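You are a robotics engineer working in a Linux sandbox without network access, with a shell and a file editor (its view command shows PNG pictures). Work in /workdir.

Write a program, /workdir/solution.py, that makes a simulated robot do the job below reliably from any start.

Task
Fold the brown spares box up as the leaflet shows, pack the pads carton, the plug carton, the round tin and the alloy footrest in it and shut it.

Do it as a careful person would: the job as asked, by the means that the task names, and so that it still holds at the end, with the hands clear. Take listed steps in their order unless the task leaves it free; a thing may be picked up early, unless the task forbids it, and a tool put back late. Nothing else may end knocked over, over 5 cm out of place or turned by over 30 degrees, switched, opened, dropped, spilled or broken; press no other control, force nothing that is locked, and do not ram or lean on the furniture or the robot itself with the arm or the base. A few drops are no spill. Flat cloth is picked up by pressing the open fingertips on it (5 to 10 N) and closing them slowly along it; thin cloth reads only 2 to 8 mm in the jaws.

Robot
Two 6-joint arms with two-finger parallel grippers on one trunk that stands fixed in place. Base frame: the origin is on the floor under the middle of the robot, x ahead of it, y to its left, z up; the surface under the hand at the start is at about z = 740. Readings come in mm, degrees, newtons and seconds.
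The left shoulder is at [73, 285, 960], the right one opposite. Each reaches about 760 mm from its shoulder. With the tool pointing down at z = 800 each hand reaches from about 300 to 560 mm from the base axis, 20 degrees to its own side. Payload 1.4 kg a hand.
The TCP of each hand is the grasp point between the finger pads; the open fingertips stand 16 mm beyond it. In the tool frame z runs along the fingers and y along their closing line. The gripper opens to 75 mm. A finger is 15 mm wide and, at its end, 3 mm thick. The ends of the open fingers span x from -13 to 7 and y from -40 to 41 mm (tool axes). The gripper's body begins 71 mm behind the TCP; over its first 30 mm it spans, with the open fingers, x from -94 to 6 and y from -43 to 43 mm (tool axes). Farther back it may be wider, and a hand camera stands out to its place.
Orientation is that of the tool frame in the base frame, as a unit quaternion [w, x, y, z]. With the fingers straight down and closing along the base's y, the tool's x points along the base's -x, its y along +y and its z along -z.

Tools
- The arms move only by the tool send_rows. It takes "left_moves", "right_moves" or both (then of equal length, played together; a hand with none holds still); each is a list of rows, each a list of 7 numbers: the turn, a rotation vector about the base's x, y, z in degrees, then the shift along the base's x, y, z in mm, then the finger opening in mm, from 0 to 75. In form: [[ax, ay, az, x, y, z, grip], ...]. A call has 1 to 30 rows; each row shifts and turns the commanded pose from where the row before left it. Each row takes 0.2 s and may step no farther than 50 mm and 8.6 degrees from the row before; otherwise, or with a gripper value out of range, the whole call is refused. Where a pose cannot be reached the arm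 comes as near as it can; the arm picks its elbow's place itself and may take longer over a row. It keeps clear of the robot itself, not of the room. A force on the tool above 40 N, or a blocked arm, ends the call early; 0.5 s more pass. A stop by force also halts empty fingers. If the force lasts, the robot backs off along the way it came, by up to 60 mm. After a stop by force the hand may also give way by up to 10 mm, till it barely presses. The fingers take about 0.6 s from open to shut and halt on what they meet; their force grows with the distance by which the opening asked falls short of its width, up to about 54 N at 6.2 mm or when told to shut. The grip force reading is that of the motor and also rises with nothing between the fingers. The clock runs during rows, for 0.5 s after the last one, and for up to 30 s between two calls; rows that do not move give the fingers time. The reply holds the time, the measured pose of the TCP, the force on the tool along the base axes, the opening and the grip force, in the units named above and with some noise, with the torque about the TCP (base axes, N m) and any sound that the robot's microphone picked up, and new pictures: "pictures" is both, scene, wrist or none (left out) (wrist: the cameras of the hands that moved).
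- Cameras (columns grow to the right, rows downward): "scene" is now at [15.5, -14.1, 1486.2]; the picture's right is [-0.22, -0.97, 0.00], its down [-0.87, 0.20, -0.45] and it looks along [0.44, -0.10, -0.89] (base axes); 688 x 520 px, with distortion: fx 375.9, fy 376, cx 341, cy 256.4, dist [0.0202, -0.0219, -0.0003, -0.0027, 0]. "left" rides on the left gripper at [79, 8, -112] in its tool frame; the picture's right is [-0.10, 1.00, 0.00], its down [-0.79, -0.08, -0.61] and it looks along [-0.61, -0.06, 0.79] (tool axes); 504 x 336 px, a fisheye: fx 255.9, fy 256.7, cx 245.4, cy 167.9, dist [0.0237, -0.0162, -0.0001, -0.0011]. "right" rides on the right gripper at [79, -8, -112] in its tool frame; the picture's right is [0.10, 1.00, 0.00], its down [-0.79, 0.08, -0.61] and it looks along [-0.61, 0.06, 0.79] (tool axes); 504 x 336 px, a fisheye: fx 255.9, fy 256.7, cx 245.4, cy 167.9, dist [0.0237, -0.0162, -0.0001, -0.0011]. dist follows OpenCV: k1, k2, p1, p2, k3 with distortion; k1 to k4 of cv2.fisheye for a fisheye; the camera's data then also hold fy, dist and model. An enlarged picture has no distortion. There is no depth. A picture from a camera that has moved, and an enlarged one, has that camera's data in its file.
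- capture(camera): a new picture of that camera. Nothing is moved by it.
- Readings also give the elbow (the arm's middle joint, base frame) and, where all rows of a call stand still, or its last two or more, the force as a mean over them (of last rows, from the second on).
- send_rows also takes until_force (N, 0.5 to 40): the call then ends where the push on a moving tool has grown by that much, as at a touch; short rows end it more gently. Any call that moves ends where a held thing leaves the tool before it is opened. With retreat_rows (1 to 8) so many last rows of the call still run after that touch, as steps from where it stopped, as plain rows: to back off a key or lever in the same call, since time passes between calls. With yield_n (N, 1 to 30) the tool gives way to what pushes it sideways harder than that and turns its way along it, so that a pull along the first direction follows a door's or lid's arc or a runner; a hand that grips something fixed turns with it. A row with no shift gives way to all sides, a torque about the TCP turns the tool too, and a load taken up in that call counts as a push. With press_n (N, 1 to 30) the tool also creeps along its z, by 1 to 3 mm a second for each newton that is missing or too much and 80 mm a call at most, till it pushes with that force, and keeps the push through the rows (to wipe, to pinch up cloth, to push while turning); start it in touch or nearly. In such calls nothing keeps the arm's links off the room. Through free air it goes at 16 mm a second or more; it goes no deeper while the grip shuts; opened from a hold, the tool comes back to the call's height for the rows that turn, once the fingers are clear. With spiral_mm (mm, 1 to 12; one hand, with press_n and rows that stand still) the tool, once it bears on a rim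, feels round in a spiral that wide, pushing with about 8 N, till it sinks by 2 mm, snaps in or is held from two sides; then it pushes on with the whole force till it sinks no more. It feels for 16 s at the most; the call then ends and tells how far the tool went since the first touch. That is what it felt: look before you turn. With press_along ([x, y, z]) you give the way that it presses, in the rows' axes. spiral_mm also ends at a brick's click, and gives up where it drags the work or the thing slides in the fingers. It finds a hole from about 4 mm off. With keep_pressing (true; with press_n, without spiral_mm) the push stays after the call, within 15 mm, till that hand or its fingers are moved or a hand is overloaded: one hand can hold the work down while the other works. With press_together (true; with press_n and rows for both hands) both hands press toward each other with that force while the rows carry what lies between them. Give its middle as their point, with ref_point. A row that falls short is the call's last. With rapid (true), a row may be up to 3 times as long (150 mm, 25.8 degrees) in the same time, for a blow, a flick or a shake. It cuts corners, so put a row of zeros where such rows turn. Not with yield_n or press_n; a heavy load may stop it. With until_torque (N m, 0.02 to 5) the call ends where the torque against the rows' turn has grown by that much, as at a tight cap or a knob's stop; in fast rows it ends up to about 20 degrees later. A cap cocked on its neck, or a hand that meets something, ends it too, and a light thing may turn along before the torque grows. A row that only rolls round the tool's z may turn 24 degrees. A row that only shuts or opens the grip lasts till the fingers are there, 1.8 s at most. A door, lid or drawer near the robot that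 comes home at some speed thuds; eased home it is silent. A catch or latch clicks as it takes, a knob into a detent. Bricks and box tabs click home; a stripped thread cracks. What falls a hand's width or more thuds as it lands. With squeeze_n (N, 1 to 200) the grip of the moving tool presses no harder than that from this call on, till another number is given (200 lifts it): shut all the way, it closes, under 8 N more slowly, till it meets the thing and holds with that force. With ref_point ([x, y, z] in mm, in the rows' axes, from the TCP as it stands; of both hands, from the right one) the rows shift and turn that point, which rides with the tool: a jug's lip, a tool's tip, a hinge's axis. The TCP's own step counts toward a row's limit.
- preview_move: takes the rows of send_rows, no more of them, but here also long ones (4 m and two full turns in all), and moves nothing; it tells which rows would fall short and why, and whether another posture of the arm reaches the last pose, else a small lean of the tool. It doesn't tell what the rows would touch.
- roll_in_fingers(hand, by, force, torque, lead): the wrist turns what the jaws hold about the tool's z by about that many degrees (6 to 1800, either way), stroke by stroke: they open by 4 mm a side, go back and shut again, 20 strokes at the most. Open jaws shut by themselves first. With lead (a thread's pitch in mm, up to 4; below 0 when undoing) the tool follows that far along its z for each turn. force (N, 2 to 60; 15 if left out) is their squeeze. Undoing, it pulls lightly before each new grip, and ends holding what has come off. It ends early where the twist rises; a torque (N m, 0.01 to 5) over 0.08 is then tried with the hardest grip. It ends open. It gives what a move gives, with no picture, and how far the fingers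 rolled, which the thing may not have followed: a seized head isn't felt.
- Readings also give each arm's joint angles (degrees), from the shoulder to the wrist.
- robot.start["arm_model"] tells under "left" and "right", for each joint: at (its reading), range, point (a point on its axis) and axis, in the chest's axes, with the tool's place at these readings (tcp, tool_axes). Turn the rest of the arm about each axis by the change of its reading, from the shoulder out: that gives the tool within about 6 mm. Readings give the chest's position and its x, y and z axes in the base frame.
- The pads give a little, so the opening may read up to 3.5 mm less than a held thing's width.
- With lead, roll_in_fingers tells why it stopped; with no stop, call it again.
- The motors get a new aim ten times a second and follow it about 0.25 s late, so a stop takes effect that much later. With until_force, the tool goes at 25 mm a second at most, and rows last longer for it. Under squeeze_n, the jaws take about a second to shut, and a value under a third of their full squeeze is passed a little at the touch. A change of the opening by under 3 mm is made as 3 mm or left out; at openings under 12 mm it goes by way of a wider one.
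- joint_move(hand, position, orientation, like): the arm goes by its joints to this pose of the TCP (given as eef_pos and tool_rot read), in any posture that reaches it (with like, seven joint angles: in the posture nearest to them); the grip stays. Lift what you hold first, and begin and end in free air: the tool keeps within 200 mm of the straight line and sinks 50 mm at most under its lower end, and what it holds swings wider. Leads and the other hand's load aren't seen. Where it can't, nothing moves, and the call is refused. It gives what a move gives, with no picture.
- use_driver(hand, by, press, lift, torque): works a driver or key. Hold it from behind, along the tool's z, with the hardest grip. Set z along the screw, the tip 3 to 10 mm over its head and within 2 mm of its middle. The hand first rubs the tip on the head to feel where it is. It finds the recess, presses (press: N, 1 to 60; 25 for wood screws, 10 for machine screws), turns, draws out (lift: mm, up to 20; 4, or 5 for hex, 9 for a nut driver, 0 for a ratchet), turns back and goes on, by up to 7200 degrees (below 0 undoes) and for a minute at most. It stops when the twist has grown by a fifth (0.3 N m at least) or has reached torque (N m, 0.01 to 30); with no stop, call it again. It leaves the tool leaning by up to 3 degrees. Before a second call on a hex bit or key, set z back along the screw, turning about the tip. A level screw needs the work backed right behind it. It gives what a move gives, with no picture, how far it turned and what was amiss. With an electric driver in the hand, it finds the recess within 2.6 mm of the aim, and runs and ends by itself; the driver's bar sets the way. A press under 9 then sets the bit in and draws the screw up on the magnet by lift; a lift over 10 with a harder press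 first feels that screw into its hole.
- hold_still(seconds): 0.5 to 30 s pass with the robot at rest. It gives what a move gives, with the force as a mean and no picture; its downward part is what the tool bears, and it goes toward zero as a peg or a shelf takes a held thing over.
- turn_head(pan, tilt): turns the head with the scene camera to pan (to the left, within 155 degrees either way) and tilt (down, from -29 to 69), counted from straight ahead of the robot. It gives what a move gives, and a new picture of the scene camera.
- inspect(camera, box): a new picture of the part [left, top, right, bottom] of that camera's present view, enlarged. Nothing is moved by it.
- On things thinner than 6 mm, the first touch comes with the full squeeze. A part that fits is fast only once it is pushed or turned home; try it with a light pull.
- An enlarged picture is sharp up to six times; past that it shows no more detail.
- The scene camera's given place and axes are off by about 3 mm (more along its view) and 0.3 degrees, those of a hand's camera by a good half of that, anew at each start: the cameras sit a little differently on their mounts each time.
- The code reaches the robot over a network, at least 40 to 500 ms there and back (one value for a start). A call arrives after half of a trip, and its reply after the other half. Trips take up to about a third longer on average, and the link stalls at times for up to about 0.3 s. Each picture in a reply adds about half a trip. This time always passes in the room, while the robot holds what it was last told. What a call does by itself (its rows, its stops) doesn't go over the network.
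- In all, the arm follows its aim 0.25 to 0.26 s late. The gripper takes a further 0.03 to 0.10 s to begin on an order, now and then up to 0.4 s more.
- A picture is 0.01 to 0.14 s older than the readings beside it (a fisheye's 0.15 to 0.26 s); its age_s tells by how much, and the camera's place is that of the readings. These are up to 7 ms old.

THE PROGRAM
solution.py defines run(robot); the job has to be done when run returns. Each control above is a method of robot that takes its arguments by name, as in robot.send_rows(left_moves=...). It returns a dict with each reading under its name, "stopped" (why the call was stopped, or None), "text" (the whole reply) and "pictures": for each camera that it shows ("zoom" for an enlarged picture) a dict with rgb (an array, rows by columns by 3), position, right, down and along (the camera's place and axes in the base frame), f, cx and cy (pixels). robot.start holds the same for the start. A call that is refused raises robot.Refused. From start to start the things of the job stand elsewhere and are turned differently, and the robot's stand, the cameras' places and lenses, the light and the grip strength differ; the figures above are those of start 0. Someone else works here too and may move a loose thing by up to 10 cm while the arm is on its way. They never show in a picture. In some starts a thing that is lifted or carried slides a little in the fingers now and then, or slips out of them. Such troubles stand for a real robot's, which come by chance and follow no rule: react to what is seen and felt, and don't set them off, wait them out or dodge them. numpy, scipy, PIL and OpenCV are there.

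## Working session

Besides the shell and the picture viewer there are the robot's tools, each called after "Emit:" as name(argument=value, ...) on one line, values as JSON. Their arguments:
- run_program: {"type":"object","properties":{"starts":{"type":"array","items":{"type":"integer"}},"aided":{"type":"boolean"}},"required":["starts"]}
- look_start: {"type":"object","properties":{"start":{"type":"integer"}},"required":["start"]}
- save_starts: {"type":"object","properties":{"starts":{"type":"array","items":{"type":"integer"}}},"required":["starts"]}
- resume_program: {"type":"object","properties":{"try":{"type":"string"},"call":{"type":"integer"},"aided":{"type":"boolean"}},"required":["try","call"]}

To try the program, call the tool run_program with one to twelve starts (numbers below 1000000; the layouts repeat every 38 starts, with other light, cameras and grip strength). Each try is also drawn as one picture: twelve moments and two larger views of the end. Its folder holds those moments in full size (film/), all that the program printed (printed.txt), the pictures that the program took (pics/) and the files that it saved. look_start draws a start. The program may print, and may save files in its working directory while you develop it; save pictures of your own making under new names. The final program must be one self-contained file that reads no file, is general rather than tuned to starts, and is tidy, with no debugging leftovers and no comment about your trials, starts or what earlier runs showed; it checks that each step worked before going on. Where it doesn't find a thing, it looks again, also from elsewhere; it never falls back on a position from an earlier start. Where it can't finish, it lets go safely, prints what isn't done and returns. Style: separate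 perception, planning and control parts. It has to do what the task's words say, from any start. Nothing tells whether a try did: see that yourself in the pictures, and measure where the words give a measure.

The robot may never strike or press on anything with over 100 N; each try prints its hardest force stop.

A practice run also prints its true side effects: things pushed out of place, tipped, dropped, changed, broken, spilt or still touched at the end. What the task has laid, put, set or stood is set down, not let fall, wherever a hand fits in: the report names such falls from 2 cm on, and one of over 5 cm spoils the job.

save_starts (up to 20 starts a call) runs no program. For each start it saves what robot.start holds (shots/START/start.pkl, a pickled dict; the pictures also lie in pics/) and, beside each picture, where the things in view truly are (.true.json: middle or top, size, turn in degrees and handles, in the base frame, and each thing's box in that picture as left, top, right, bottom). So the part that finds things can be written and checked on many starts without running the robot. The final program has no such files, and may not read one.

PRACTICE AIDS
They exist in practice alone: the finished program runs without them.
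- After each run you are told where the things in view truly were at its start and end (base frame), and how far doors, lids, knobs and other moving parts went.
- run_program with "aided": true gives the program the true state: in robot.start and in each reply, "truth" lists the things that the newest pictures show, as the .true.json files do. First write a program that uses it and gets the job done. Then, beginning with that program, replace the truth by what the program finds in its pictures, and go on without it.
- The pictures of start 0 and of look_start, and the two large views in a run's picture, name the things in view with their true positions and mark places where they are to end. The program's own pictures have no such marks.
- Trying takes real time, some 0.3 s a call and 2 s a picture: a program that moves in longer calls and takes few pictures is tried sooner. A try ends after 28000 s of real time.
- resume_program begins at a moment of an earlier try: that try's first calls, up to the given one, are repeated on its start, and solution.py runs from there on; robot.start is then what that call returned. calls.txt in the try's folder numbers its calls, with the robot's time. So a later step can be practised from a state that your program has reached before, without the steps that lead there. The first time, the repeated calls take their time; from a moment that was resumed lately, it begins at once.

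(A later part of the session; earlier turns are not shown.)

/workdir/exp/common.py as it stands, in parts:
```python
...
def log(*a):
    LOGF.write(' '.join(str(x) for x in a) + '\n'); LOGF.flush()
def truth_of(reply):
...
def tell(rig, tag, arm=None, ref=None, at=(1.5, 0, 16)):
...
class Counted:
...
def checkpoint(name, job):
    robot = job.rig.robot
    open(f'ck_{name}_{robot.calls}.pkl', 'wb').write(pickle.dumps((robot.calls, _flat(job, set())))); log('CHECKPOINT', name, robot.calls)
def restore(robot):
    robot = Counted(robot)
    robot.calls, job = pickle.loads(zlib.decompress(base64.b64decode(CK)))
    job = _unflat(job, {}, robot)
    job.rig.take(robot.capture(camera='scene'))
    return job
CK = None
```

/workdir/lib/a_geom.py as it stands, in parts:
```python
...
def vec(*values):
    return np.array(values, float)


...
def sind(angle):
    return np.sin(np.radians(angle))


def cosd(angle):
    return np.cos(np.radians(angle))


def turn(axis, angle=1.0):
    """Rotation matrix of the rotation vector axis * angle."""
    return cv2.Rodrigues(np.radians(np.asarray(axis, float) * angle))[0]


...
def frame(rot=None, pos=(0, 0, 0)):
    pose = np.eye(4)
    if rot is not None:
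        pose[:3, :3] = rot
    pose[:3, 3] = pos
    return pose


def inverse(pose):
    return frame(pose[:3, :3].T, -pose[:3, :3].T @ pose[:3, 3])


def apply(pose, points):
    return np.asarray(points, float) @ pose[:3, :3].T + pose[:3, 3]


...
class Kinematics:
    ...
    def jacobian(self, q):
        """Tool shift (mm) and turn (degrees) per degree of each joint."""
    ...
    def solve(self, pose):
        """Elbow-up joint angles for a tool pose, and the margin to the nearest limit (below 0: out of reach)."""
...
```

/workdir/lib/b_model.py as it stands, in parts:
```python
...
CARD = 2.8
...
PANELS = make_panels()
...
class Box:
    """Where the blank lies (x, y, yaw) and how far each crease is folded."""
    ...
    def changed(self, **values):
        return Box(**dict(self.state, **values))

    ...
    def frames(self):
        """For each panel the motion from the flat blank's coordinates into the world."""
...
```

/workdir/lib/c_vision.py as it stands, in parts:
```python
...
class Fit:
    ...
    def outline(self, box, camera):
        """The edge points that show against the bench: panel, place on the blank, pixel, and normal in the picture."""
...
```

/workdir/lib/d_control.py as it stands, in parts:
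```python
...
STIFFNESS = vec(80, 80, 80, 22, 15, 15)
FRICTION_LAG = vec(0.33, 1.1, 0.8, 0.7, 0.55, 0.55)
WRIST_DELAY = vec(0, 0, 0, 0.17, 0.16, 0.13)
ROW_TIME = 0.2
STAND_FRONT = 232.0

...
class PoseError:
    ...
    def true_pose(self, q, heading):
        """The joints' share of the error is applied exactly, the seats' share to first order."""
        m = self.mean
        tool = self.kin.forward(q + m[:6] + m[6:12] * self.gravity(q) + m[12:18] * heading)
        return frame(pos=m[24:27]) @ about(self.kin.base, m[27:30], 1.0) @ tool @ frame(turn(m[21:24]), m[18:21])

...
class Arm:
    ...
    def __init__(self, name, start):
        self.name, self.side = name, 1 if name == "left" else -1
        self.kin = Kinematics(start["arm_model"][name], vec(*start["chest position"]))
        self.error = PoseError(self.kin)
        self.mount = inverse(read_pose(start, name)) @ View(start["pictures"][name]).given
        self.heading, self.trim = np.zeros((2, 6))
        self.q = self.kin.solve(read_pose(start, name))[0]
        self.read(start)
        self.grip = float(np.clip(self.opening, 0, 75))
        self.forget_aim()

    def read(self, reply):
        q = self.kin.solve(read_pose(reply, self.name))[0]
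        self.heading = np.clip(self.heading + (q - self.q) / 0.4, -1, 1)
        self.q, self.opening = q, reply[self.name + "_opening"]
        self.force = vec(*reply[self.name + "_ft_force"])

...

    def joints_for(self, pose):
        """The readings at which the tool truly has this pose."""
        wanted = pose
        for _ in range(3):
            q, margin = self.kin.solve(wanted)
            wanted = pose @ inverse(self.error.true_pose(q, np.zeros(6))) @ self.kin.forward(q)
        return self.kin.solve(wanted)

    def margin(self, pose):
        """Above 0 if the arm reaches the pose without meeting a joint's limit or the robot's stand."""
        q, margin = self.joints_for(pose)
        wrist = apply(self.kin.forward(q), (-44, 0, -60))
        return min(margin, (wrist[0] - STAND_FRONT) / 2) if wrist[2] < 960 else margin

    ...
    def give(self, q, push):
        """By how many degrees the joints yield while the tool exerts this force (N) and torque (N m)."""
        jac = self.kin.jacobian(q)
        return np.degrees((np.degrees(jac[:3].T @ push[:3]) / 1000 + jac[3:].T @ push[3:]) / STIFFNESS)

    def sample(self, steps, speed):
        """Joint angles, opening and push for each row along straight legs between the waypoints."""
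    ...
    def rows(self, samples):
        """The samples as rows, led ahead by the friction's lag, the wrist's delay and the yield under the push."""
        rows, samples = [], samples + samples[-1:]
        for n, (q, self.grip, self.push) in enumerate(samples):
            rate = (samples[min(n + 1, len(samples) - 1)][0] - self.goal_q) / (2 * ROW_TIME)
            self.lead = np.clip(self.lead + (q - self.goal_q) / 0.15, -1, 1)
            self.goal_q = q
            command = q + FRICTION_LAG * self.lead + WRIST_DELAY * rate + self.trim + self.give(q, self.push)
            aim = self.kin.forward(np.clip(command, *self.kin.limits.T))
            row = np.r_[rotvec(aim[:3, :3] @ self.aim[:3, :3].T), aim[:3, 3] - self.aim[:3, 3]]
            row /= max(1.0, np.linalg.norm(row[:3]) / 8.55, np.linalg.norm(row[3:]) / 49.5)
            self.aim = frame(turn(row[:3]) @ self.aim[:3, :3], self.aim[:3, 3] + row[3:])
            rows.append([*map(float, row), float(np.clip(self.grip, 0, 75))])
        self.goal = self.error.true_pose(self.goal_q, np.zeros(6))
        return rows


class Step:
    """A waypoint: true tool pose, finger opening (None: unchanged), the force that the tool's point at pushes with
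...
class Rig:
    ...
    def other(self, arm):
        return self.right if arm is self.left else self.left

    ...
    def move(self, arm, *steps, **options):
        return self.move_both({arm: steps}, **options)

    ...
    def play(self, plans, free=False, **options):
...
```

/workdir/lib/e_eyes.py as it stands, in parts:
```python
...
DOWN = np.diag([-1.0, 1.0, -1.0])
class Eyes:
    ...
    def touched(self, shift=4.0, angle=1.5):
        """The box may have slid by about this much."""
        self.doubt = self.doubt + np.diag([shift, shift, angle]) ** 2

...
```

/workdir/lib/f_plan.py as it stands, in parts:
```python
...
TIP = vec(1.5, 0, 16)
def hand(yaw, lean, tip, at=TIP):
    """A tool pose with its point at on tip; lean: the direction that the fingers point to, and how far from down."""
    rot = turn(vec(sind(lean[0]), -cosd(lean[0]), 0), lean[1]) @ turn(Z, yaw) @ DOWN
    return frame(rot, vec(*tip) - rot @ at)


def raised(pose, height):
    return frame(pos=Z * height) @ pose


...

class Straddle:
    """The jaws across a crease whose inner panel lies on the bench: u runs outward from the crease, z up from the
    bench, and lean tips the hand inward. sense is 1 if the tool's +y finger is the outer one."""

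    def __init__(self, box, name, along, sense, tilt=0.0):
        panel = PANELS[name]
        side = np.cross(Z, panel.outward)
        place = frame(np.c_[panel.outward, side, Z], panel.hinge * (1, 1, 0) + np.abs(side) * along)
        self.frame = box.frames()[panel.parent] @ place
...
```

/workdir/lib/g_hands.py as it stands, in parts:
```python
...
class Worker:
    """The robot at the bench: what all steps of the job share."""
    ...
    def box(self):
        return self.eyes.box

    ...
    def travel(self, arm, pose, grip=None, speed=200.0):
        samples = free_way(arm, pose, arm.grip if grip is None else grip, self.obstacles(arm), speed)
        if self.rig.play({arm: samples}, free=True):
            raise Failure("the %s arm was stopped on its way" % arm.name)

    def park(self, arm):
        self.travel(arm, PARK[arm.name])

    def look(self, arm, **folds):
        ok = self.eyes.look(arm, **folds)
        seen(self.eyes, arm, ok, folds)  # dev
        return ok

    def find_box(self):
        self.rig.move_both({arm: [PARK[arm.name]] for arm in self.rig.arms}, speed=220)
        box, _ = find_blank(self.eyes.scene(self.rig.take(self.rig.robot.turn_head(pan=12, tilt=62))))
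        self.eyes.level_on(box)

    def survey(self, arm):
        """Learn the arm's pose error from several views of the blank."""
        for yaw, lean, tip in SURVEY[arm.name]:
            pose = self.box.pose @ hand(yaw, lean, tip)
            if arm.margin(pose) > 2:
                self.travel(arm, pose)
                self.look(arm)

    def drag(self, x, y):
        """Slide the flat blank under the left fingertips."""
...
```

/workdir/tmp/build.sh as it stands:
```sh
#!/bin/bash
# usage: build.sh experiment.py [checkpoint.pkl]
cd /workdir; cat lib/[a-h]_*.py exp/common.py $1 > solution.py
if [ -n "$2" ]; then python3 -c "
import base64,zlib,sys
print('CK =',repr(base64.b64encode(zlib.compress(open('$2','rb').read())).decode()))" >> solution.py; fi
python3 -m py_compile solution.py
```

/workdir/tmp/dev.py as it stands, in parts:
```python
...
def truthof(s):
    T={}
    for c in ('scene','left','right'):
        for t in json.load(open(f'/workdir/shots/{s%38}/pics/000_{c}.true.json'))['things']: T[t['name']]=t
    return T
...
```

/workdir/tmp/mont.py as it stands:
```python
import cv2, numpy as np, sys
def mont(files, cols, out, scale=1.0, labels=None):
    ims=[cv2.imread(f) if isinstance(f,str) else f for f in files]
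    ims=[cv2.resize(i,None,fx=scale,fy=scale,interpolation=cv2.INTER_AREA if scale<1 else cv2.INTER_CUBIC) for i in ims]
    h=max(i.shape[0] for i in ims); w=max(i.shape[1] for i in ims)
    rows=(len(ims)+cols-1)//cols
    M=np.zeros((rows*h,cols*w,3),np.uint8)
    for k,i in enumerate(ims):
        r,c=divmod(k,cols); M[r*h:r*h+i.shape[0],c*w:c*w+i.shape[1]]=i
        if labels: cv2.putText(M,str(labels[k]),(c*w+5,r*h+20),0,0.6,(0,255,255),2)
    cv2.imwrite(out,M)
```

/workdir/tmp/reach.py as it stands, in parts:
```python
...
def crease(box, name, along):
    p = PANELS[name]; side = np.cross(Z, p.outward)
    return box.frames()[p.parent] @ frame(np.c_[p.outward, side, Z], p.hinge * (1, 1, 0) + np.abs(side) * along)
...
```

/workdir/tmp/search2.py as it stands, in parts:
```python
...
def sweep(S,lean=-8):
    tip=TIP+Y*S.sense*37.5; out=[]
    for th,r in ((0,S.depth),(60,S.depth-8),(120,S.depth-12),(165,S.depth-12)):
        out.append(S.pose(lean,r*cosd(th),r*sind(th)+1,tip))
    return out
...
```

```bash
cd /workdir; cat > tmp/lay.py <<'E'
from dev import *
for s in map(int,sys.argv[1:]):
    T=truthof(s); print(s,' '.join('%s(%d,%d,%d)'%(n.split()[0][:5],*T[n]['centre'][:2],T[n].get('yaw',0)) for n in ('brown spares box','pads carton','plug carton','round tin','alloy footrest') if n in T))
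E
cd tmp; python3 lay.py $(seq 0 37); cd ..; cat runs/022_start7/printed.txt | tail -5; grep -h dragged -A1 runs/019*/log.txt runs/02*/log.txt
```

```text
0 brown(319,23,41) pads(398,-225,61) plug(610,-132,32) round(360,-388,-67) alloy(300,-242,-61)
1 brown(373,203,-22) pads(283,-154,-109) plug(363,-99,102) round(488,-113,-23) alloy(423,-63,-99)
2 brown(412,230,-13) pads(392,-27,-28) plug(526,-2,-23) round(454,-194,-25) alloy(276,-83,-11)
3 brown(324,182,18) pads(223,-91,-31) plug(388,-351,80) round(346,-237,-93) alloy(509,-5,-169)
4 brown(346,110,-25) pads(343,-184,161) plug(558,-130,-170) round(515,-6,-16) alloy(537,-243,29)
5 brown(340,229,14) pads(372,-17,-172) plug(533,-28,40) round(299,-187,71) alloy(430,-141,-157)
6 brown(416,288,-9) pads(436,-318,160) plug(566,-28,-151) round(412,-1,22) alloy(353,-105,-134)
7 brown(436,144,-5) pads(523,-240,156) plug(558,-116,81) round(422,-156,-177) alloy(232,-233,-169)
8 brown(427,103,21) pads(289,-179,-115) plug(566,-128,56) round(393,-246,15) alloy(507,-328,23)
9 brown(323,225,34) pads(515,-135,49) plug(357,-74,-63) round(190,-83,75) alloy(267,-331,43)
10 brown(410,248,-25) pads(390,-143,155) plug(361,-229,-12) round(611,-45,123) alloy(481,-48,-173)
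11 brown(463,238,21) pads(438,-195,180) plug(588,-53,-23) round(432,-44,-45) alloy(694,-62,122)
12 brown(294,140,7) pads(371,-294,-49) plug(308,-140,78) round(384,-160,-23) alloy(477,-71,111)
13 brown(438,184,-14) pads(307,-111,123) plug(564,-222,-158) round(372,-429,95) alloy(472,-161,-8)
14 brown(307,89,-30) pads(472,-78,4) plug(562,-166,111) round(473,-200,160) alloy(296,-133,42)
15 brown(415,91,-2) pads(313,-242,144) plug(372,-407,125) round(613,-305,-178) alloy(423,-274,144)
16 brown(469,212,5) pads(285,-79,-34) plug(634,-196,-10) round(455,-282,109) alloy(468,-126,28)
17 brown(477,208,-29) pads(471,-54,-72) plug(433,-215,-10) round(339,-184,-19) alloy(565,-193,-24)
18 brown(476,362,-23) pads(342,64,-126) plug(466,32,133) round(312,-128,110) alloy(500,-83,-22)
19 brown(322,78,16) pads(498,-246,146) plug(496,-152,142) round(237,-187,63) alloy(344,-290,-93)
20 brown(378,139,-19) pads(538,-170,41) plug(415,-238,-10) round(310,-258,-82) alloy(254,-166,-84)
21 brown(427,180,-3) pads(227,-84,-137) plug(406,-86,154) round(430,-205,-76) alloy(304,-225,-31)
22 brown(392,269,14) pads(305,60,-10) plug(460,-74,55) round(403,-222,160) alloy(323,-69,139)
23 brown(452,61,-5) pads(259,-254,86) plug(587,-304,-89) round(416,-264,-146) alloy(343,-297,-91)
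24 brown(375,233,8) pads(489,-15,-113) plug(653,35,-157) round(514,-170,168) alloy(355,-126,119)
25 brown(434,279,31) pads(262,-65,101) plug(549,-154,-127) round(373,-164,73) alloy(359,12,-139)
26 brown(465,201,-15) pads(439,-283,-113) plug(621,-120,-117) round(460,-85,89) alloy(375,-131,131)
27 brown(326,328,1) pads(409,-42,-91) plug(567,-65,-11) round(260,-183,100) alloy(413,-240,50)
28 brown(264,195,-35) pads(368,-101,-39) plug(370,-209,-57) round(284,-224,143) alloy(498,-225,60)
29 brown(438,161,-4) pads(418,-280,-76) plug(616,-212,-139) round(504,-158,74) alloy(291,-259,166)
30 brown(495,243,13) pads(367,-264,-161) plug(490,-50,-165) round(212,-34,155) alloy(390,-15,122)
31 brown(432,77,-3) pads(396,-259,18) plug(460,-370,-86) round(233,-145,157) alloy(436,-174,-15)
32 brown(340,174,9) pads(308,-100,-77) plug(458,-115,90) round(401,-280,-40) alloy(251,-232,-85)
33 brown(506,111,12) pads(592,-162,-14) plug(516,-243,-22) round(399,-136,-126) alloy(670,-284,-36)
34 brown(379,114,-33) pads(371,-254,156) plug(495,-155,-21) round(498,-344,-47) alloy(317,-137,-165)
35 brown(431,122,14) pads(466,-210,160) plug(563,-105,70) round(528,-387,-56) alloy(329,-354,-101)
36 brown(365,196,-33) pads(502,-96,-180) plug(351,-197,45) round(512,-172,93) alloy(618,22,-85)
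37 brown(394,43,27) pads(384,-244,-137) plug(500,-421,92) round(630,-289,-161) alloy(562,-205,26)
[28.5] dragged | (365 143 742 -7 0)  
   look l True n 142 sup 0.99 miss [-19.   4.  -1.   0.  -0.   3.] box 367 144 -6.6 
[35.1] dragged | (357 145 741 -7 0)  
   look l True n 136 sup 0.99 miss [-8.  5. -0. -0.  0. -0.] box 358 145 -6.4 
--
[32.0] dragged | (361 145 741 -8 0)  
   look l True n 138 sup 0.99 miss [-19.   6.  -1.  -0.  -0.   4.] box 366 141 -8.5 
[39.5] dragged | (350 150 741 -9 0)  
   look l True n 134 sup 1.00 miss [-4.  4. -0.  0. -0. -0.] box 354 146 -8.3 
--
[28.5] dragged | (382 145 741 -6 0)  
   look l True n 139 sup 1.00 miss [-10.   3.  -1.   0.  -0.   2.] box 384 145 -5.7 
--
[32.0] dragged | (383 148 741 -7 0)  
   look l True n 138 sup 0.99 miss [-15.   4.  -1.  -0.  -0.   3.] box 388 144 -7.1 
```

```bash
cd /workdir; cp lib/f_plan.py tmp/f_plan_old.py; python3 - <<'E'
s=open('lib/f_plan.py').read()
s=s[:s.index('class Straddle:')]
s+='''def crease_moment(angle, length):
    """What a crease of this length resists with (N mm) when first bent to this angle."""
    return length / 167 * min(13.0 * angle, 101 + 5.6 * angle)


class Sweep:
    """A finger pad that folds a panel whose neighbour lies on the bench: u runs outward from the crease and z up from
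    the bench. sense is 1 if the tool's +y finger pushes; tilt tips the hand along the crease."""

    OPENING, LEAN, OVERLAP = 60.0, 9.0, 12.0

    def __init__(self, box, name, along, sense, tilt):
        panel = PANELS[name]
        side = np.cross(Z, panel.outward)
        place = frame(np.c_[panel.outward, side, Z], panel.hinge * (1, 1, 0) + np.abs(side) * along)
        self.frame = box.frames()[panel.parent] @ place
        self.depth, self.length = panel.depth, np.linalg.norm(panel.outline[0] - panel.outline[-1])
        self.rot = turn(Y, self.LEAN) @ turn(Z, -90 * sense) @ DOWN @ turn(Y, tilt)
        self.tip = TIP + Y * sense * self.OPENING / 2 - X * 4.5 * np.sign(-tilt) * -1

    def step(self, u, z, push=(0, 0), wait=0.0):
        pose = self.frame @ frame(self.rot, vec(u, 0, z) - self.rot @ self.tip)
        return Step(pose, self.OPENING, self.frame[:3, :3] @ vec(push[0], 0, push[1]), self.tip, wait)

    def bearing(self, angle, overlap, inward=0.0, load=1.0, wait=0.0):
        """The pad against the panel at this angle, its tip overlap short of the edge; inward: push to the crease."""
        out, ahead = vec(cosd(angle), sind(angle)), vec(-sind(angle), cosd(angle))
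        edge = vec(0, CARD / 2) + self.depth * out - CARD / 2 * ahead
        pad = out if angle > 90 - self.LEAN else vec(sind(self.LEAN), cosd(self.LEAN))
        overlap = min(overlap, edge[1] / pad[1]) if angle < 90 else overlap
        arm = self.depth - overlap * (angle > 90 - self.LEAN)
        return self.step(*(edge - overlap * pad), load * crease_moment(angle, self.length) / arm * ahead - inward * out,
                         wait)

    def hover(self, height=45.0):
        return self.step(self.depth + 12, height)

    def lift(self, grab=10.0, top=38):
        """Press the pad on the flat panel's edge and raise it by friction; the crease keeps some of that."""
        steps = [self.hover(6), self.step(self.depth + 10, 0, (0, -3)), self.step(self.depth, 0, (-grab, -2)),
                 self.step(self.depth, 0, (-grab, -1), 0.4)]
        steps += [self.bearing(angle, 0, grab) for angle in np.linspace(3, top, 7)]
        return steps + [self.bearing(top - 12, 0, 2, 0.3), self.step(self.depth + 12, 14)]

    def fold(self, top):
        """From under the raised edge, bend the panel to the angle top and let it come back."""
        steps = [self.hover(5), self.step(self.depth + 8, 0, (0, -1)), self.step(self.depth, 0, (-4, 0))]
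        steps += [self.bearing(angle, self.OVERLAP, max(0, 7 - angle / 12)) for angle in np.arange(14, top - 6, 12)]
        return steps + [self.bearing(top, self.OVERLAP, wait=0.2), self.bearing(top, self.OVERLAP, wait=0.4)]

    def release(self, top):
        rest = 0.57 * (top - 13.6)
        steps = [self.bearing(angle, self.OVERLAP, load=load)
                 for angle, load in zip(np.linspace(top, rest - 8, 6)[1:], (0.6, 0.4, 0.2, 0, 0))]
        return steps + [self.step(self.depth * cosd(rest) + 22, 48), self.step(self.depth * cosd(rest) + 22, 75)]
'''
s=s.replace("self.tip = TIP + Y * sense * self.OPENING / 2 - X * 4.5 * np.sign(-tilt) * -1","""corners = [TIP + Y * sense * self.OPENING / 2 + X * x for x in (-4.5, 4.5)]
        self.tip = min(corners, key=lambda corner: (self.rot @ corner)[2])""")
open('lib/f_plan.py','w').write(s)
s=open('lib/g_hands.py').read()
s+='''
    def hold(self, arm, pose, press=17.0):
        """Set the shut fingertips down on the card and keep it pressed to the bench."""
        self.travel(arm, raised(pose, 25), 0)
        self.rig.move(arm, raised(pose, 3), Step(pose, push=-Z * press), speed=60)

    def lift_off(self, arm, height=70.0):
        self.rig.move(arm, arm.goal, raised(arm.goal, height))

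    def work(self, arm, steps, speed, press=17.0, brace=0.4):
        """Follow the steps while the other hand holds the box down and braces it against the push."""
        holder, samples = self.rig.other(arm), arm.sample(steps, speed)
        held = [(holder.goal_q, holder.grip, Step(holder.goal, push=-Z * press - brace * push[:3] * (1, 1, 0)).push)
                for _, _, push in samples]
        return self.rig.play({arm: samples, holder: held})
'''
open('lib/g_hands.py','w').write(s)
E
cat > exp/e8.py <<'E'
def side(job, name, sense, hx, top=150):
    L, R, rig = job.left, job.right, job.rig
    job.hold(R, job.box.pose @ hand(0, (90, 40), (hx, -25, CARD))); tell(rig, 'hold', R, job.box.pose)
    S = Sweep(job.box, name, 25, sense, -35)
    job.travel(L, S.hover().pose, S.OPENING); job.look(L)
    S = Sweep(job.box, name, 25, sense, -35); st = S.lift()
    job.work(L, st[:4], 70); tell(rig, name + ' grab', L, S.frame, S.tip)
    job.work(L, st[4:-2], 50); tell(rig, ' lifted', L, S.frame, S.tip); tell(rig, '   holder', R, job.box.pose)
    job.work(L, st[-2:], 70); tell(rig, ' out', L, S.frame, S.tip)
    st = S.fold(top)
    job.work(L, st[:10], 70); tell(rig, ' 86', L, S.frame, S.tip); tell(rig, '   holder', R, job.box.pose)
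    job.work(L, st[10:], 70); tell(rig, ' top', L, S.frame, S.tip); tell(rig, '   holder', R, job.box.pose)
    job.work(L, S.release(top), 90); tell(rig, ' released', L, S.frame, S.tip)
    job.lift_off(R, 25)
    job.eyes.box = job.box.changed(**{name: truth_of(rig.reply).get(name, 0)}); job.eyes.touched(); job.look(L)
def run(robot):
    job = Worker(Counted(robot)); job.find_box(); job.survey(job.left); job.drag(380, 85); job.drag(380, 85); job.park(job.left); job.survey(job.right)
    checkpoint('placed', job)
    side(job, 'far', 1, 25); side(job, 'near', -1, -25)
    checkpoint('sides', job)
E
tmp/build.sh exp/e8.py; python3 tmp/fake.py 31
```

```text
dry run ended: t 104 calls 47 pics 15
```

Emit:
run_program(starts=[31,29], aided=true)

```text
start 31: the program ran to its end; ended at 106 s after 45 calls; force stops 1, the hardest at 40 N; side effects: none; picture: runs/023_start31/film.png
truly, at the start (base frame, mm): brown spares box middle [432.0, 77.0, 741.0], turned -3.0 degrees; pads carton middle [396.0, -259.0, 750.0], turned 18.0 degrees; brown spares box inside top [432.0, 79.0, 743.0], turned -3.0 degrees; plug carton middle [460.0, -370.0, 750.0], turned -86.0 degrees; round tin middle [233.0, -145.0, 750.0], turned 157.0 degrees; alloy footrest middle [436.0, -174.0, 750.0], turned -15.0 degrees; brown spares box left side middle [314.0, 84.0, 741.0], turned to 0.0 degrees (shut 90.0, open 0.0); brown spares box left front ear middle [308.0, -29.0, 741.0], turned to -0.0 degrees (shut 90.0, open 0.0); brown spares box left back ear middle [320.0, 196.0, 741.0], turned to 0.0 degrees (shut 90.0, open 0.0); brown spares box front wall middle [426.0, -36.0, 741.0], turned to -0.0 degrees (shut 90.0, open 0.0); brown spares box wall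 top middle [424.0, -66.0, 741.0], turned to -0.0 degrees (shut 90.0, open 0.0); brown spares box inner wall middle [423.0, -95.0, 741.0], turned to -0.0 degrees (shut 90.0, open 0.0); brown spares box back wall middle [438.0, 191.0, 741.0], turned to -0.0 degrees (shut 90.0, open 0.0); brown spares box left lid wing middle [336.0, 308.0, 741.0], turned to 0.0 degrees (shut 90.0, open 0.0); brown spares box right side middle [550.0, 71.0, 741.0], turned to 0.0 degrees (shut 90.0, open 0.0); brown spares box right front ear middle [544.0, -41.0, 741.0], turned to -0.0 degrees (shut 90.0, open 0.0)
truly, at the end (base frame, mm): brown spares box middle [380.0, 69.0, 741.0], turned -3.0 degrees; pads carton middle [396.0, -259.0, 750.0], turned 18.0 degrees; brown spares box inside top [380.0, 71.0, 743.0], turned -3.0 degrees; round tin middle [233.0, -145.0, 750.0], turned 157.0 degrees; alloy footrest middle [436.0, -174.0, 750.0], turned -15.0 degrees; brown spares box front wall middle [375.0, -44.0, 742.0], turned to 0.2 degrees (shut 90.0, open 0.0); brown spares box left side middle [262.0, 74.0, 742.0], turned to 0.3 degrees (shut 90.0, open 0.0); brown spares box wall top middle [374.0, -74.0, 742.0], turned to -0.0 degrees (shut 90.0, open 0.0); brown spares box left front ear middle [257.0, -38.0, 742.0], turned to 0.0 degrees (shut 90.0, open 0.0); brown spares box left back ear middle [267.0, 187.0, 742.0], turned to 0.2 degrees (shut 90.0, open 0.0); brown spares box inner wall middle [372.0, -104.0, 742.0], turned to -0.0 degrees (shut 90.0, open 0.0); brown spares box right side middle [498.0, 63.0, 742.0], turned to 0.1 degrees (shut 90.0, open 0.0); brown spares box back wall middle [385.0, 182.0, 741.0], turned to -0.0 degrees (shut 90.0, open 0.0);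 brown spares box right front ear middle [493.0, -49.0, 742.0], turned to 0.0 degrees (shut 90.0, open 0.0); brown spares box right back ear middle [503.0, 176.0, 742.0], turned to 0.2 degrees (shut 90.0, open 0.0); brown spares box left lid wing middle [283.0, 298.0, 742.0], turned to 0.1 degrees (shut 90.0, open 0.0)
truly, parts that move: brown spares box left side turns from 90 (shut) to 0 (open) degrees: 0 at the start, 0 to 0.3 on the way, 0.3 at the end; brown spares box left front ear turns from 90 (shut) to 0 (open) degrees: -0 at the start, -0 to -0 on the way, 0 at the end; brown spares box left back ear turns from 90 (shut) to 0 (open) degrees: 0 at the start, 0 to 0.2 on the way, 0.2 at the end; brown spares box front wall turns from 90 (shut) to 0 (open) degrees: -0 at the start, -0 to 0.2 on the way, 0.2 at the end; brown spares box wall top turns from 90 (shut) to 0 (open) degrees: -0 at the start, -0 to -0 on the way, -0 at the end; brown spares box inner wall turns from 90 (shut) to 0 (open) degrees: -0 at the start, -0 to -0 on the way, -0 at the end; brown spares box back wall turns from 90 (shut) to 0 (open) degrees: -0 at the start, -0 to 0.1 on the way, -0 at the end; brown spares box left lid wing turns from 90 (shut) to 0 (open) degrees: 0 at the start, 0 to 0.1 on the way, 0.1 at the end

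start 29: the program ran to its end; ended at 102 s after 48 calls; force stops 0; side effects: none; picture: runs/023_start29/film.png
truly, at the start (base frame, mm): brown spares box middle [438.0, 161.0, 741.0], turned -4.0 degrees; pads carton middle [418.0, -280.0, 750.0], turned -76.0 degrees; brown spares box inside top [438.0, 162.0, 743.0], turned -4.0 degrees; plug carton middle [616.0, -212.0, 750.0], turned -139.0 degrees; round tin middle [504.0, -158.0, 750.0], turned 74.0 degrees; alloy footrest middle [291.0, -259.0, 750.0], turned 166.0 degrees; brown spares box left front ear middle [313.0, 57.0, 741.0], turned to -0.0 degrees (shut 90.0, open 0.0); brown spares box left side middle [320.0, 169.0, 741.0], turned to 0.0 degrees (shut 90.0, open 0.0); brown spares box front wall middle [430.0, 48.0, 741.0], turned to -0.0 degrees (shut 90.0, open 0.0); brown spares box wall top middle [428.0, 18.0, 741.0], turned to -0.0 degrees (shut 90.0, open 0.0); brown spares box inner wall middle [426.0, -12.0, 741.0], turned to -0.0 degrees (shut 90.0, open 0.0); brown spares box left back ear middle [328.0, 281.0, 741.0], turned to 0.0 degrees (shut 90.0, open 0.0); brown spares box back wall middle [446.0, 274.0, 741.0], turned to -0.0 degrees (shut 90.0, open 0.0); brown spares box right front ear middle [548.0, 40.0, 741.0], turned to -0.0 degrees (shut 90.0, open 0.0); brown spares box right side middle [556.0, 152.0, 741.0], turned to 0.0 degrees (shut 90.0, open 0.0); brown spares box right back ear middle [564.0, 265.0, 741.0], turned to 0.0 degrees (shut 90.0, open 0.0)
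truly, at the end (base frame, mm): brown spares box middle [381.0, 93.0, 741.0], turned -5.0 degrees; pads carton middle [418.0, -280.0, 750.0], turned -76.0 degrees; brown spares box inside top [381.0, 94.0, 743.0], turned -5.0 degrees; plug carton middle [616.0, -212.0, 750.0], turned -139.0 degrees; round tin middle [504.0, -158.0, 750.0], turned 74.0 degrees; alloy footrest middle [291.0, -259.0, 750.0], turned 166.0 degrees; brown spares box front wall middle [371.0, -20.0, 742.0], turned to 0.4 degrees (shut 90.0, open 0.0); brown spares box left side middle [263.0, 104.0, 742.0], turned to 0.6 degrees (shut 90.0, open 0.0); brown spares box wall top middle [368.0, -50.0, 742.0], turned to -0.0 degrees (shut 90.0, open 0.0); brown spares box left front ear middle [253.0, -9.0, 742.0], turned to -0.0 degrees (shut 90.0, open 0.0); brown spares box left back ear middle [274.0, 216.0, 742.0], turned to 0.2 degrees (shut 90.0, open 0.0); brown spares box inner wall middle [365.0, -79.0, 742.0], turned to -0.0 degrees (shut 90.0, open 0.0); brown spares box right side middle [499.0, 82.0, 742.0], turned to 0.1 degrees (shut 90.0, open 0.0); brown spares box back wall middle [391.0, 205.0, 741.0], turned to 0.0 degrees (shut 90.0, open 0.0); brown spares box right front ear middle [488.0, -30.0, 742.0], turned to 0.2 degrees (shut 90.0, open 0.0); brown spares box right back ear middle [509.0, 194.0, 742.0], turned to 0.2 degrees (shut 90.0, open 0.0)
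truly, parts that move: brown spares box left front ear turns from 90 (shut) to 0 (open) degrees: -0 at the start, -0 to -0 on the way, -0 at the end; brown spares box left side turns from 90 (shut) to 0 (open) degrees: 0 at the start, 0 to 1 on the way, 0.6 at the end; brown spares box front wall turns from 90 (shut) to 0 (open) degrees: -0 at the start, -0 to 0.4 on the way, 0.4 at the end; brown spares box wall top turns from 90 (shut) to 0 (open) degrees: -0 at the start, -0 to -0 on the way, -0 at the end; brown spares box inner wall turns from 90 (shut) to 0 (open) degrees: -0 at the start, -0 to -0 on the way, -0 at the end; brown spares box left back ear turns from 90 (shut) to 0 (open) degrees: 0 at the start, 0 to 0.3 on the way, 0.2 at the end; brown spares box back wall turns from 90 (shut) to 0 (open) degrees: -0 at the start, -0 to 0.1 on the way, 0 at the end; brown spares box right front ear turns from 90 (shut) to 0 (open) degrees: -0 at the start, -0 to 0.2 on the way, 0.2 at the end
```

```bash
cd /workdir; for s in 31 29; do grep -v "^   look" runs/023_start$s/log.txt; done
```

```text
[32.4] dragged | (385 71 741 -5 0)  
CHECKPOINT placed 21
[53.0] hold r g 0.0 gF 41 tip [ 20 -27 -5] off [-5 -2 -7] rot [1 2 0] F [ 0 -1 16] |   
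[60.4] far grab l g 60.5 gF 2 tip [56 -3 -0] off [ 3 -3 -0] rot [-1 -1 -0] F [13 -0 3] |   
[62.9] lifted l g 60.7 gF 4 tip [39 1 8] off [ -4  1 -25] rot [0 1 0] F [17 -2 -4] | (380 70 741 -2 0) far=8  
[62.9]  holder r g 0.0 gF 40 tip [ 18 -29 -4] off [-5 -3 -7] rot [1 2 0] F [-5 -2 14] |   
[64.9] out l g 59.9 gF 0 tip [64 1 19] off [-1 1 5] rot [-0 0 0] F [-7 1 2] | far=0  
[68.4] 86 l g 59.9 gF 0 tip [-65 -2 18] off [-69 -2 -24] rot [ 3 14 1] F [ 8 -1 -3] |   
[68.4]  holder r g 0.0 gF 40 tip [ 19 -29 -4] off [-5 -4 -7] rot [1 2 0] F [-2 0 14] |   
[71.5] top l g 59.8 gF 0 tip [-102  6  1] off [-67  6 -22] rot [ 3 13 1] F [ 6 1 17] |   
[71.5]  holder r g 0.0 gF 40 tip [ 19 -29 -4] off [-5 -3 -7] rot [1 2 0] F [-3 -0 15] |   
[75.3] released l g 59.9 gF 0 tip [31 -2 72] off [-2 -2 -3] rot [-1 1 -0] F [-1 -1 -3] |   
[82.2] hold r g 0.0 gF 41 tip [-31 -28 -3] off [-6 -3 -6] rot [0 1 0] F [-1 -2 19] |   
[89.5] near grab l g 60.5 gF 3 tip [50 -2 2] off [-3 -2 2] rot [1 0 1] F [-13  2  3] |   
[92.0] lifted l g 59.9 gF 0 tip [-19  9 58] off [-62  9 25] rot [ -2 -12  2] F [ 0 -1 -4] |   
[92.0]  holder r g 0.0 gF 40 tip [-34 -26 -3] off [-8 -2 -6] rot [1 1 1] F [ 2 -4 19] |   
[94.0] out l g 59.9 gF 0 tip [65 -6 10] off [ 0 -6 -4] rot [ 1 -0 0] F [-1 0 3] |   
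[95.5] 86 l g 59.9 gF 0 tip [63 -5 0] off [0 0 0] rot [0 0 0] F [ 0 -0 1] |  stopped in row 4 (left hand): the force on the tool passed its limit at 40 N (the readings are from after the stop); the commanded pose is now the measured one 
[95.5]  holder r g 0.0 gF 40 tip [-30 -25  0] off [0 0 0] rot [0 0 0] F [-1 -2 1] |  stopped in row 4 (left hand): the force on the tool passed its limit at 40 N (the readings are from after the stop); the commanded pose is now the measured one 
[99.6] top l g 59.9 gF 0 tip [-73 -23  9] off [-38 -23 -14] rot [ 5 -8 2] F [-3 0 1] |   
[99.6]  holder r g 0.0 gF 41 tip [-34 -25 -3] off [-5 -0 -4] rot [0 1 1] F [ 3 -3 17] |   
[103.3] released l g 59.9 gF 0 tip [31 -1 76] off [-3 -1 1] rot [ 0 -1 0] F [-0 1 -4] |   
CHECKPOINT sides 45
[28.8] dragged | (398 111 741 -5 0)  
[35.6] dragged | (382 91 741 -6 0)  
CHECKPOINT placed 24
[53.4] hold r g 0.0 gF 41 tip [ 22 -26 -1] off [-3 -1 -4] rot [1 1 0] F [-2 -3 18] |   
[59.9] far grab l g 60.3 gF 1 tip [52 -3 1] off [-1 -3 1] rot [-0 0 0] F [13 0 3] |   
[62.1] lifted l g 60.8 gF 4 tip [43 -1 9] off [ -0 -1 -24] rot [0 0 0] F [17 -1 -4] | (380 92 741 -5 0) far=8  
[62.1]  holder r g 0.0 gF 41 tip [ 23 -28 -1] off [-0 -2 -4] rot [1 2 0] F [-6 -2 16] |   
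[64.0] out l g 60.0 gF 0 tip [63 1 19] off [-2 1 5] rot [0 0 0] F [-11  2  1] | far=0  
[67.2] 86 l g 60.0 gF 0 tip [-63 -1 18] off [-68 -1 -24] rot [ 4 15 1] F [10 -1 -4] |   
[67.2]  holder r g 0.0 gF 41 tip [ 23 -28 -1] off [-0 -2 -4] rot [2 2 0] F [-8 -3 16] |   
[70.1] top l g 59.5 gF 0 tip [-104  6  2] off [-69  6 -21] rot [ 4 14 1] F [ 5 0 17] |   
[70.1]  holder r g 0.0 gF 41 tip [ 23 -28 -1] off [-0 -2 -4] rot [2 2 0] F [-2 -0 16] |   
[73.6] released l g 60.0 gF 0 tip [31 -3 74] off [-2 -3 -1] rot [-1 1 0] F [-2 -1 -4] |   
[79.3] hold r g 0.0 gF 41 tip [-27 -26 -1] off [-2 -1 -4] rot [0 0 0] F [-1 -3 19] |   
[86.0] near grab l g 60.4 gF 3 tip [49 -1 3] off [-4 -1 3] rot [1 0 0] F [-11  0  2] |   
[88.2] lifted l g 60.0 gF 0 tip [-23  8 60] off [-66  8 27] rot [ -3 -12  1] F [ 0 -2 -4] |   
[88.2]  holder r g 0.0 gF 41 tip [-29 -26 -2] off [-4 -1 -5] rot [1 0 0] F [ 1 -5 19] |   
[90.1] out l g 60.0 gF 0 tip [61 -2 14] off [-4 -2 -0] rot [ 1 -1 1] F [1 1 4] |   
[93.3] 86 l g 60.0 gF 0 tip [-74  7 79] off [-78  7 37] rot [ -3 -15  1] F [-4 0 1] |   
[93.3]  holder r g 0.0 gF 41 tip [-29 -26 -2] off [-4 -1 -5] rot [1 0 0] F [ 3 -5 19] |   
[96.2] top l g 60.0 gF 0 tip [-79 -19 13] off [-44 -19 -10] rot [ 4 -9 1] F [-3 0 3] |   
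[96.2]  holder r g 0.0 gF 41 tip [-29 -26 -2] off [-4 -1 -5] rot [1 0 0] F [ 1 -5 19] |   
[99.6] released l g 60.0 gF 0 tip [28 -2 77] off [-5 -2 2] rot [ 1 -1 0] F [ 0 0 -3] |   
CHECKPOINT sides 48
```

```bash
cd /workdir/tmp; cat > an4.py <<'E'
from viz import *
for name,sense in (('far',1),('near',-1)):
  for tilt in (-35,0):
    S=Sweep(Box(380,80,0),name,25,sense,tilt); st=S.bearing(10,0,10); q=L.joints_for(st.pose)[0]
    J=L.kin.jacobian(q); r=st.pose[:3,:3]@S.tip
    Jt=J[:3]+np.cross(np.radians(J[3:]).T,r).T   # mm/deg
    C=np.degrees(Jt)@np.diag(1/STIFFNESS)@np.degrees(Jt).T/1000
    Rm=S.frame[:3,:3]; print(name,tilt,'q',q,'\nC',(Rm.T@C@Rm).round(2).tolist(),'\nK',np.linalg.inv(Rm.T@C@Rm).round(2).tolist())
    fr=np.radians(FRICTION_LAG)*STIFFNESS; print(' arms(mm)',(Rm.T@np.degrees(Jt)).round().tolist(),'fric',fr)
    print(' F from off',np.linalg.solve(Rm.T@C@Rm,vec(4,-1,25)))
E
python3 an4.py; sed -n 22,30p ../runs/023_start29/calls.txt | cut -c1-300
```

```text
far -35 q [ 15.9  59.   67.2  51.6  53.7 -70.5] 
C [[5.5, 0.33, 2.37], [0.33, 5.12, -1.45], [2.37, -1.45, 3.99]] 
K [[0.26, -0.07, -0.18], [-0.07, 0.24, 0.13], [-0.18, 0.13, 0.41]]
 arms(mm) [[-197.0, -206.0, -337.0, -244.0, 52.0, -52.0], [-465.0, 59.0, 96.0, 70.0, 173.0, 25.0], [0.0, -481.0, -255.0, -22.0, -62.0, -9.0]] fric [0.5 1.5 1.1 0.3 0.1 0.1]
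 F from off [-3.4  2.7  9.3]
far 0 q [ 27.   78.8  26.5  82.8  85.4 -63.3] 
C [[4.67, 0.21, 1.7], [0.21, 5.45, -0.37], [1.7, -0.37, 3.66]] 
K [[0.26, -0.02, -0.12], [-0.02, 0.19, 0.03], [-0.12, 0.03, 0.33]]
 arms(mm) [[-197.0, -191.0, -236.0, -230.0, 89.0, -41.0], [-464.0, 97.0, 120.0, 117.0, 163.0, 30.0], [0.0, -483.0, -224.0, 29.0, 35.0, 6.0]] fric [0.5 1.5 1.1 0.3 0.1 0.1]
 F from off [-2.   0.4  7.8]
near -35 q [ 36.5  11.9 155.1 -15.8  66.7 -50.2] 
C [[5.64, -1.33, -1.6], [-1.33, 3.62, 1.91], [-1.6, 1.91, 1.54]] 
K [[0.28, -0.15, 0.47], [-0.15, 0.89, -1.26], [0.47, -1.26, 2.71]]
 arms(mm) [[198.0, 171.0, 378.0, 197.0, -125.0, 52.0], [177.0, -126.0, -280.0, -146.0, -126.0, 24.0], [0.0, -240.0, -185.0, -72.0, -47.0, 10.0]] fric [0.5 1.5 1.1 0.3 0.1 0.1]
 F from off [ 13.  -32.9  70.8]
near 0 q [ 53.1  24.4 129.6  20.6  96.3 -37.2] 
C [[4.21, -1.39, -0.88], [-1.39, 5.21, 0.71], [-0.88, 0.71, 1.04]] 
K [[0.3, 0.05, 0.22], [0.05, 0.22, -0.11], [0.22, -0.11, 1.23]]
 arms(mm) [[198.0, 128.0, 272.0, 156.0, -144.0, 41.0], [176.0, -170.0, -362.0, -207.0, -111.0, 30.0], [0.0, -244.0, -135.0, 27.0, 21.0, -6.0]] fric [0.5 1.5 1.1 0.3 0.1 0.1]
 F from off [ 6.7 -2.7 31.7]
22 45.4 s capture
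23 49.0 s send_rows
24 49.1 s capture
25 51.1 s send_rows
26 53.4 s send_rows
27 57.0 s send_rows
28 57.1 s capture
29 59.9 s send_rows
30 62.1 s send_rows
```

```bash
cd /workdir; python3 - <<'E'
s=open('lib/f_plan.py').read()
a=s.index('    def bearing('); 
s=s[:a]+'''    def bearing(self, angle, overlap=0.0, inward=0.0, load=1.0, extra=0.0, wait=0.0):
        """The pad against the panel at this angle, its tip overlap short of the edge. It pushes with load times what
        the crease resists, extra more along the arc, and inward towards the crease."""
        out, ahead = vec(cosd(angle), sind(angle)), vec(-sind(angle), cosd(angle))
        edge = vec(0, CARD / 2) + self.depth * out - CARD / 2 * ahead
        on_face = angle > 90 - self.LEAN
        pad = out if on_face else vec(sind(self.LEAN), cosd(self.LEAN))
        overlap = overlap if on_face else min(overlap, edge[1] / pad[1])
        push = load * crease_moment(angle, self.length) / (self.depth - overlap * on_face) + extra
        return self.step(*(edge - overlap * pad), push * ahead - inward * out, wait)

    def hover(self, height=45.0):
        return self.step(self.depth + 12, height)

    def approach(self, inward):
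        """Down on the bench beside the panel, then along it against the edge."""
        beside = self.depth + 9
        return [self.hover(8), self.step(beside, 0, (0, -1), 0.4), self.step(beside, 0, (0, -4), 0.4),
                self.step(self.depth, 0, (-3, -4), 0.8), self.step(self.depth, 0, (-inward, -4), 0.6)]

    def polar(self, arm):
        """The pushing tip's angle and distance from the crease."""
        u, _, z = apply(inverse(self.frame), arm.point(self.tip))
        return np.degrees(np.arctan2(z - CARD / 2, u)) % 360 if u < 0 else np.degrees(np.arctan2(z, u)), np.hypot(u, z)

    def release(self, top):
        rest = 0.57 * (top - 13.6)
        steps = [self.bearing(angle, self.OVERLAP, load=load)
                 for angle, load in zip(np.linspace(top, rest - 8, 6)[1:], (0.6, 0.4, 0.2, 0, 0))]
        return steps + [self.step(self.depth * cosd(rest) + 22, 48), self.step(self.depth * cosd(rest) + 22, 75)]
'''
open('lib/f_plan.py','w').write(s)
s=open('lib/d_control.py').read()
s=s.replace('''    def joints_for(self, pose):''','''    def point(self, at):
        """Where a point of the tool truly is, with the links bent by the present push."""
        return apply(self.error.true_pose(self.q - LINK_FLEX * self.give(self.q, self.push), self.heading), at)

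    def joints_for(self, pose):''')
s=s.replace("ROW_TIME = 0.2\n","LINK_FLEX = 0.11\nROW_TIME = 0.2\n")
s=s.replace("self.trim + self.give(q, self.push)\n","self.trim\n            command += (1 + LINK_FLEX) * self.give(q, self.push)\n")
open('lib/d_control.py','w').write(s)
s=open('lib/g_hands.py').read()
s+='''
    def prise(self, arm, sweep, grab=12.0, top=40.0):
        """Press the pad on a flat panel's edge and raise it by friction; the crease keeps some of that.
        Returns the angle reached."""
        self.work(arm, sweep.approach(grab), 60)
        tell(self.rig, " grab", arm, sweep.frame, sweep.tip)  # dev
        angle, extra = 0.0, 3.0
        for _ in range(6):
            target = min(angle + 16, top + 4)
            self.work(arm, [sweep.bearing(a, 0, grab, extra=extra) for a in np.linspace(angle, target, 4)[1:]], 40)
            reached, radius = sweep.polar(arm)
            tell(self.rig, " prise %.0f x%.0f: %.0f r%.0f" % (target, extra, reached, radius), arm, sweep.frame, sweep.tip)  # dev
            if abs(radius - sweep.depth) > 9 or reached > target + 18:
                break
            angle, extra = max(reached, 0), np.clip(extra + 0.25 * (target - reached), 0, 9)
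            if angle > top - 4:
                break
        self.work(arm, [sweep.bearing(max(angle - 12, 8), 0, 3, 0.3), sweep.hover(20)], 70)
        return angle

    def bend(self, arm, sweep, top):
        """From under a panel's raised edge, bend it to the angle top and let it come back."""
        self.work(arm, sweep.approach(3)[:-1], 60)
        tell(self.rig, " under", arm, sweep.frame, sweep.tip)  # dev
        for angles in (np.arange(14, 63, 12), np.arange(74, 111, 12), np.linspace(120, top, 5)):
            steps = [sweep.bearing(a, sweep.OVERLAP, max(0, 8 - a / 10), extra=3) for a in angles]
            self.work(arm, steps + steps[-1:], 70)
            reached, radius = sweep.polar(arm)
            tell(self.rig, " bend %.0f: %.0f r%.0f" % (angles[-1], reached, radius), arm, sweep.frame, sweep.tip)  # dev
            if abs(radius - sweep.depth + sweep.OVERLAP) > 16 or reached > angles[-1] + 30:
                self.work(arm, [sweep.step(0, 70)], 90)
                return 0.0
        self.work(arm, sweep.release(top), 90)
        return reached
'''
open('lib/g_hands.py','w').write(s)
E
cat > exp/e8.py <<'E'
def side(job, name, A, sense, hx, top=150):
    rig = job.rig; H = rig.other(A); k = A.side
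    job.travel(A, raised(job.box.pose @ hand(0, (-90 * k, 40), (0, 150 * k, CARD)), 110), 60)
    job.hold(H, job.box.pose @ hand(0, (90 * k, 40), (hx, -25 * k, CARD))); tell(rig, 'hold', H, job.box.pose)
    S = Sweep(job.box, name, 25 * k, sense, -35)
    job.travel(A, S.hover().pose, S.OPENING); job.look(A)
    S = Sweep(job.box, name, 25 * k, sense, -35)
    for n in range(3):
        a = job.prise(A, S); tell(rig, 'prised')
        if a > 22: break
    job.bend(A, S, top); tell(rig, 'bent')
    job.lift_off(H, 90)
    job.eyes.box = job.box.changed(**{name: truth_of(rig.reply).get(name, 0)}); job.eyes.touched(); job.look(A)
def run(robot):
    if CK: job = restore(robot)
    else:
        job = Worker(Counted(robot)); job.find_box(); job.survey(job.left); job.drag(380, 85); job.drag(380, 85); job.park(job.left); job.survey(job.right)
        checkpoint('placed', job)
    side(job, 'far', job.left, 1, 25); side(job, 'near', job.right, 1, -25)
    checkpoint('sides', job)
E
cat > tmp/an4.py <<'E'
from viz import *
def K(a,S,st):
    q=a.joints_for(st.pose)[0]; J=a.kin.jacobian(q); r=st.pose[:3,:3]@S.tip
    Jt=np.degrees(J[:3]+np.cross(np.radians(J[3:]).T,r).T); C=Jt@np.diag(1/STIFFNESS)@Jt.T/1000
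    return q,round(1/np.linalg.eigvalsh(C)[0],2)
for a,name,sense in ((L,'far',1),(R,'near',1),(R,'near',-1)):
    S=Sweep(Box(380,80,0),name,25*a.side,sense,-35)
    for st in (S.hover(),S.bearing(0),S.bearing(90,12),S.bearing(160,12)): print(name,sense,*K(a,S,st),round(a.margin(st.pose)),st.pose[:3,2].round(2))
E
cd tmp; python3 an4.py; cd ..; tmp/build.sh exp/e8.py; python3 tmp/fake.py 31
```

```text
far 1 [ 15.5  59.2  58.1  60.7  53.7 -71. ] 0.53 19 [-0.1 -0.6 -0.8]
far 1 [ 15.9  60.1  67.3  50.4  53.7 -70.5] 0.6 28 [-0.1 -0.6 -0.8]
far 1 [ 17.7  44.5  86.4  45.6  53.7 -68.2] 0.65 42 [-0.1 -0.6 -0.8]
far 1 [ 19.5  40.3 101.1  33.9  53.8 -66. ] 0.81 52 [-0.1 -0.6 -0.8]
near 1 [ 60.3  21.6 127.4  -4.4  79.2 -28.9] 1.46 4 [ 0.1  0.6 -0.8]
near 1 [ 58.6  30.8 127.6 -13.5  78.3 -30.3] 1.59 10 [ 0.1  0.6 -0.8]
near 1 [ 51.7  28.2 117.5   0.5  74.5 -36.2] 1.19 36 [ 0.1  0.6 -0.8]
near 1 [ 47.3  36.3 111.1  -0.1  72.1 -40.1] 1.12 56 [ 0.1  0.6 -0.8]
near -1 [ 68.3  58.7  60.4  91.5 108.5 166. ] 0.42 -48 [ 0.1 -0.6 -0.8]
near -1 [ 67.   64.   60.6  85.6 109.2 164.8] 0.43 -47 [ 0.1 -0.6 -0.8]
near -1 [ 61.2  67.1  44.5  96.7 112.1 159.5] 0.38 -41 [ 0.1 -0.6 -0.8]
near -1 [ 57.3  78.9  26.6 101.3 113.9 155.7] 0.37 -38 [ 0.1 -0.6 -0.8]
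dry run ended: t 136 calls 61 pics 15
```

```bash
cd /workdir; sed -i 's/drag(380, 85)/drag(392, 85)/g' exp/e8.py; tmp/build.sh exp/e8.py; cat > tmp/lg.sh <<'E'
#!/bin/bash
# usage: lg.sh RUN [grep -v pattern]
for d in /workdir/runs/$(printf %03d $((10#${1%%_*})))_*${2}; do echo "== $d"; grep -v "${3:-^   look}" $d/log.txt | cut -c1-170; grep -A12 Traceback $d/printed.txt | tail -6; done
E
chmod +x tmp/lg.sh
```

```text
(no output)
```

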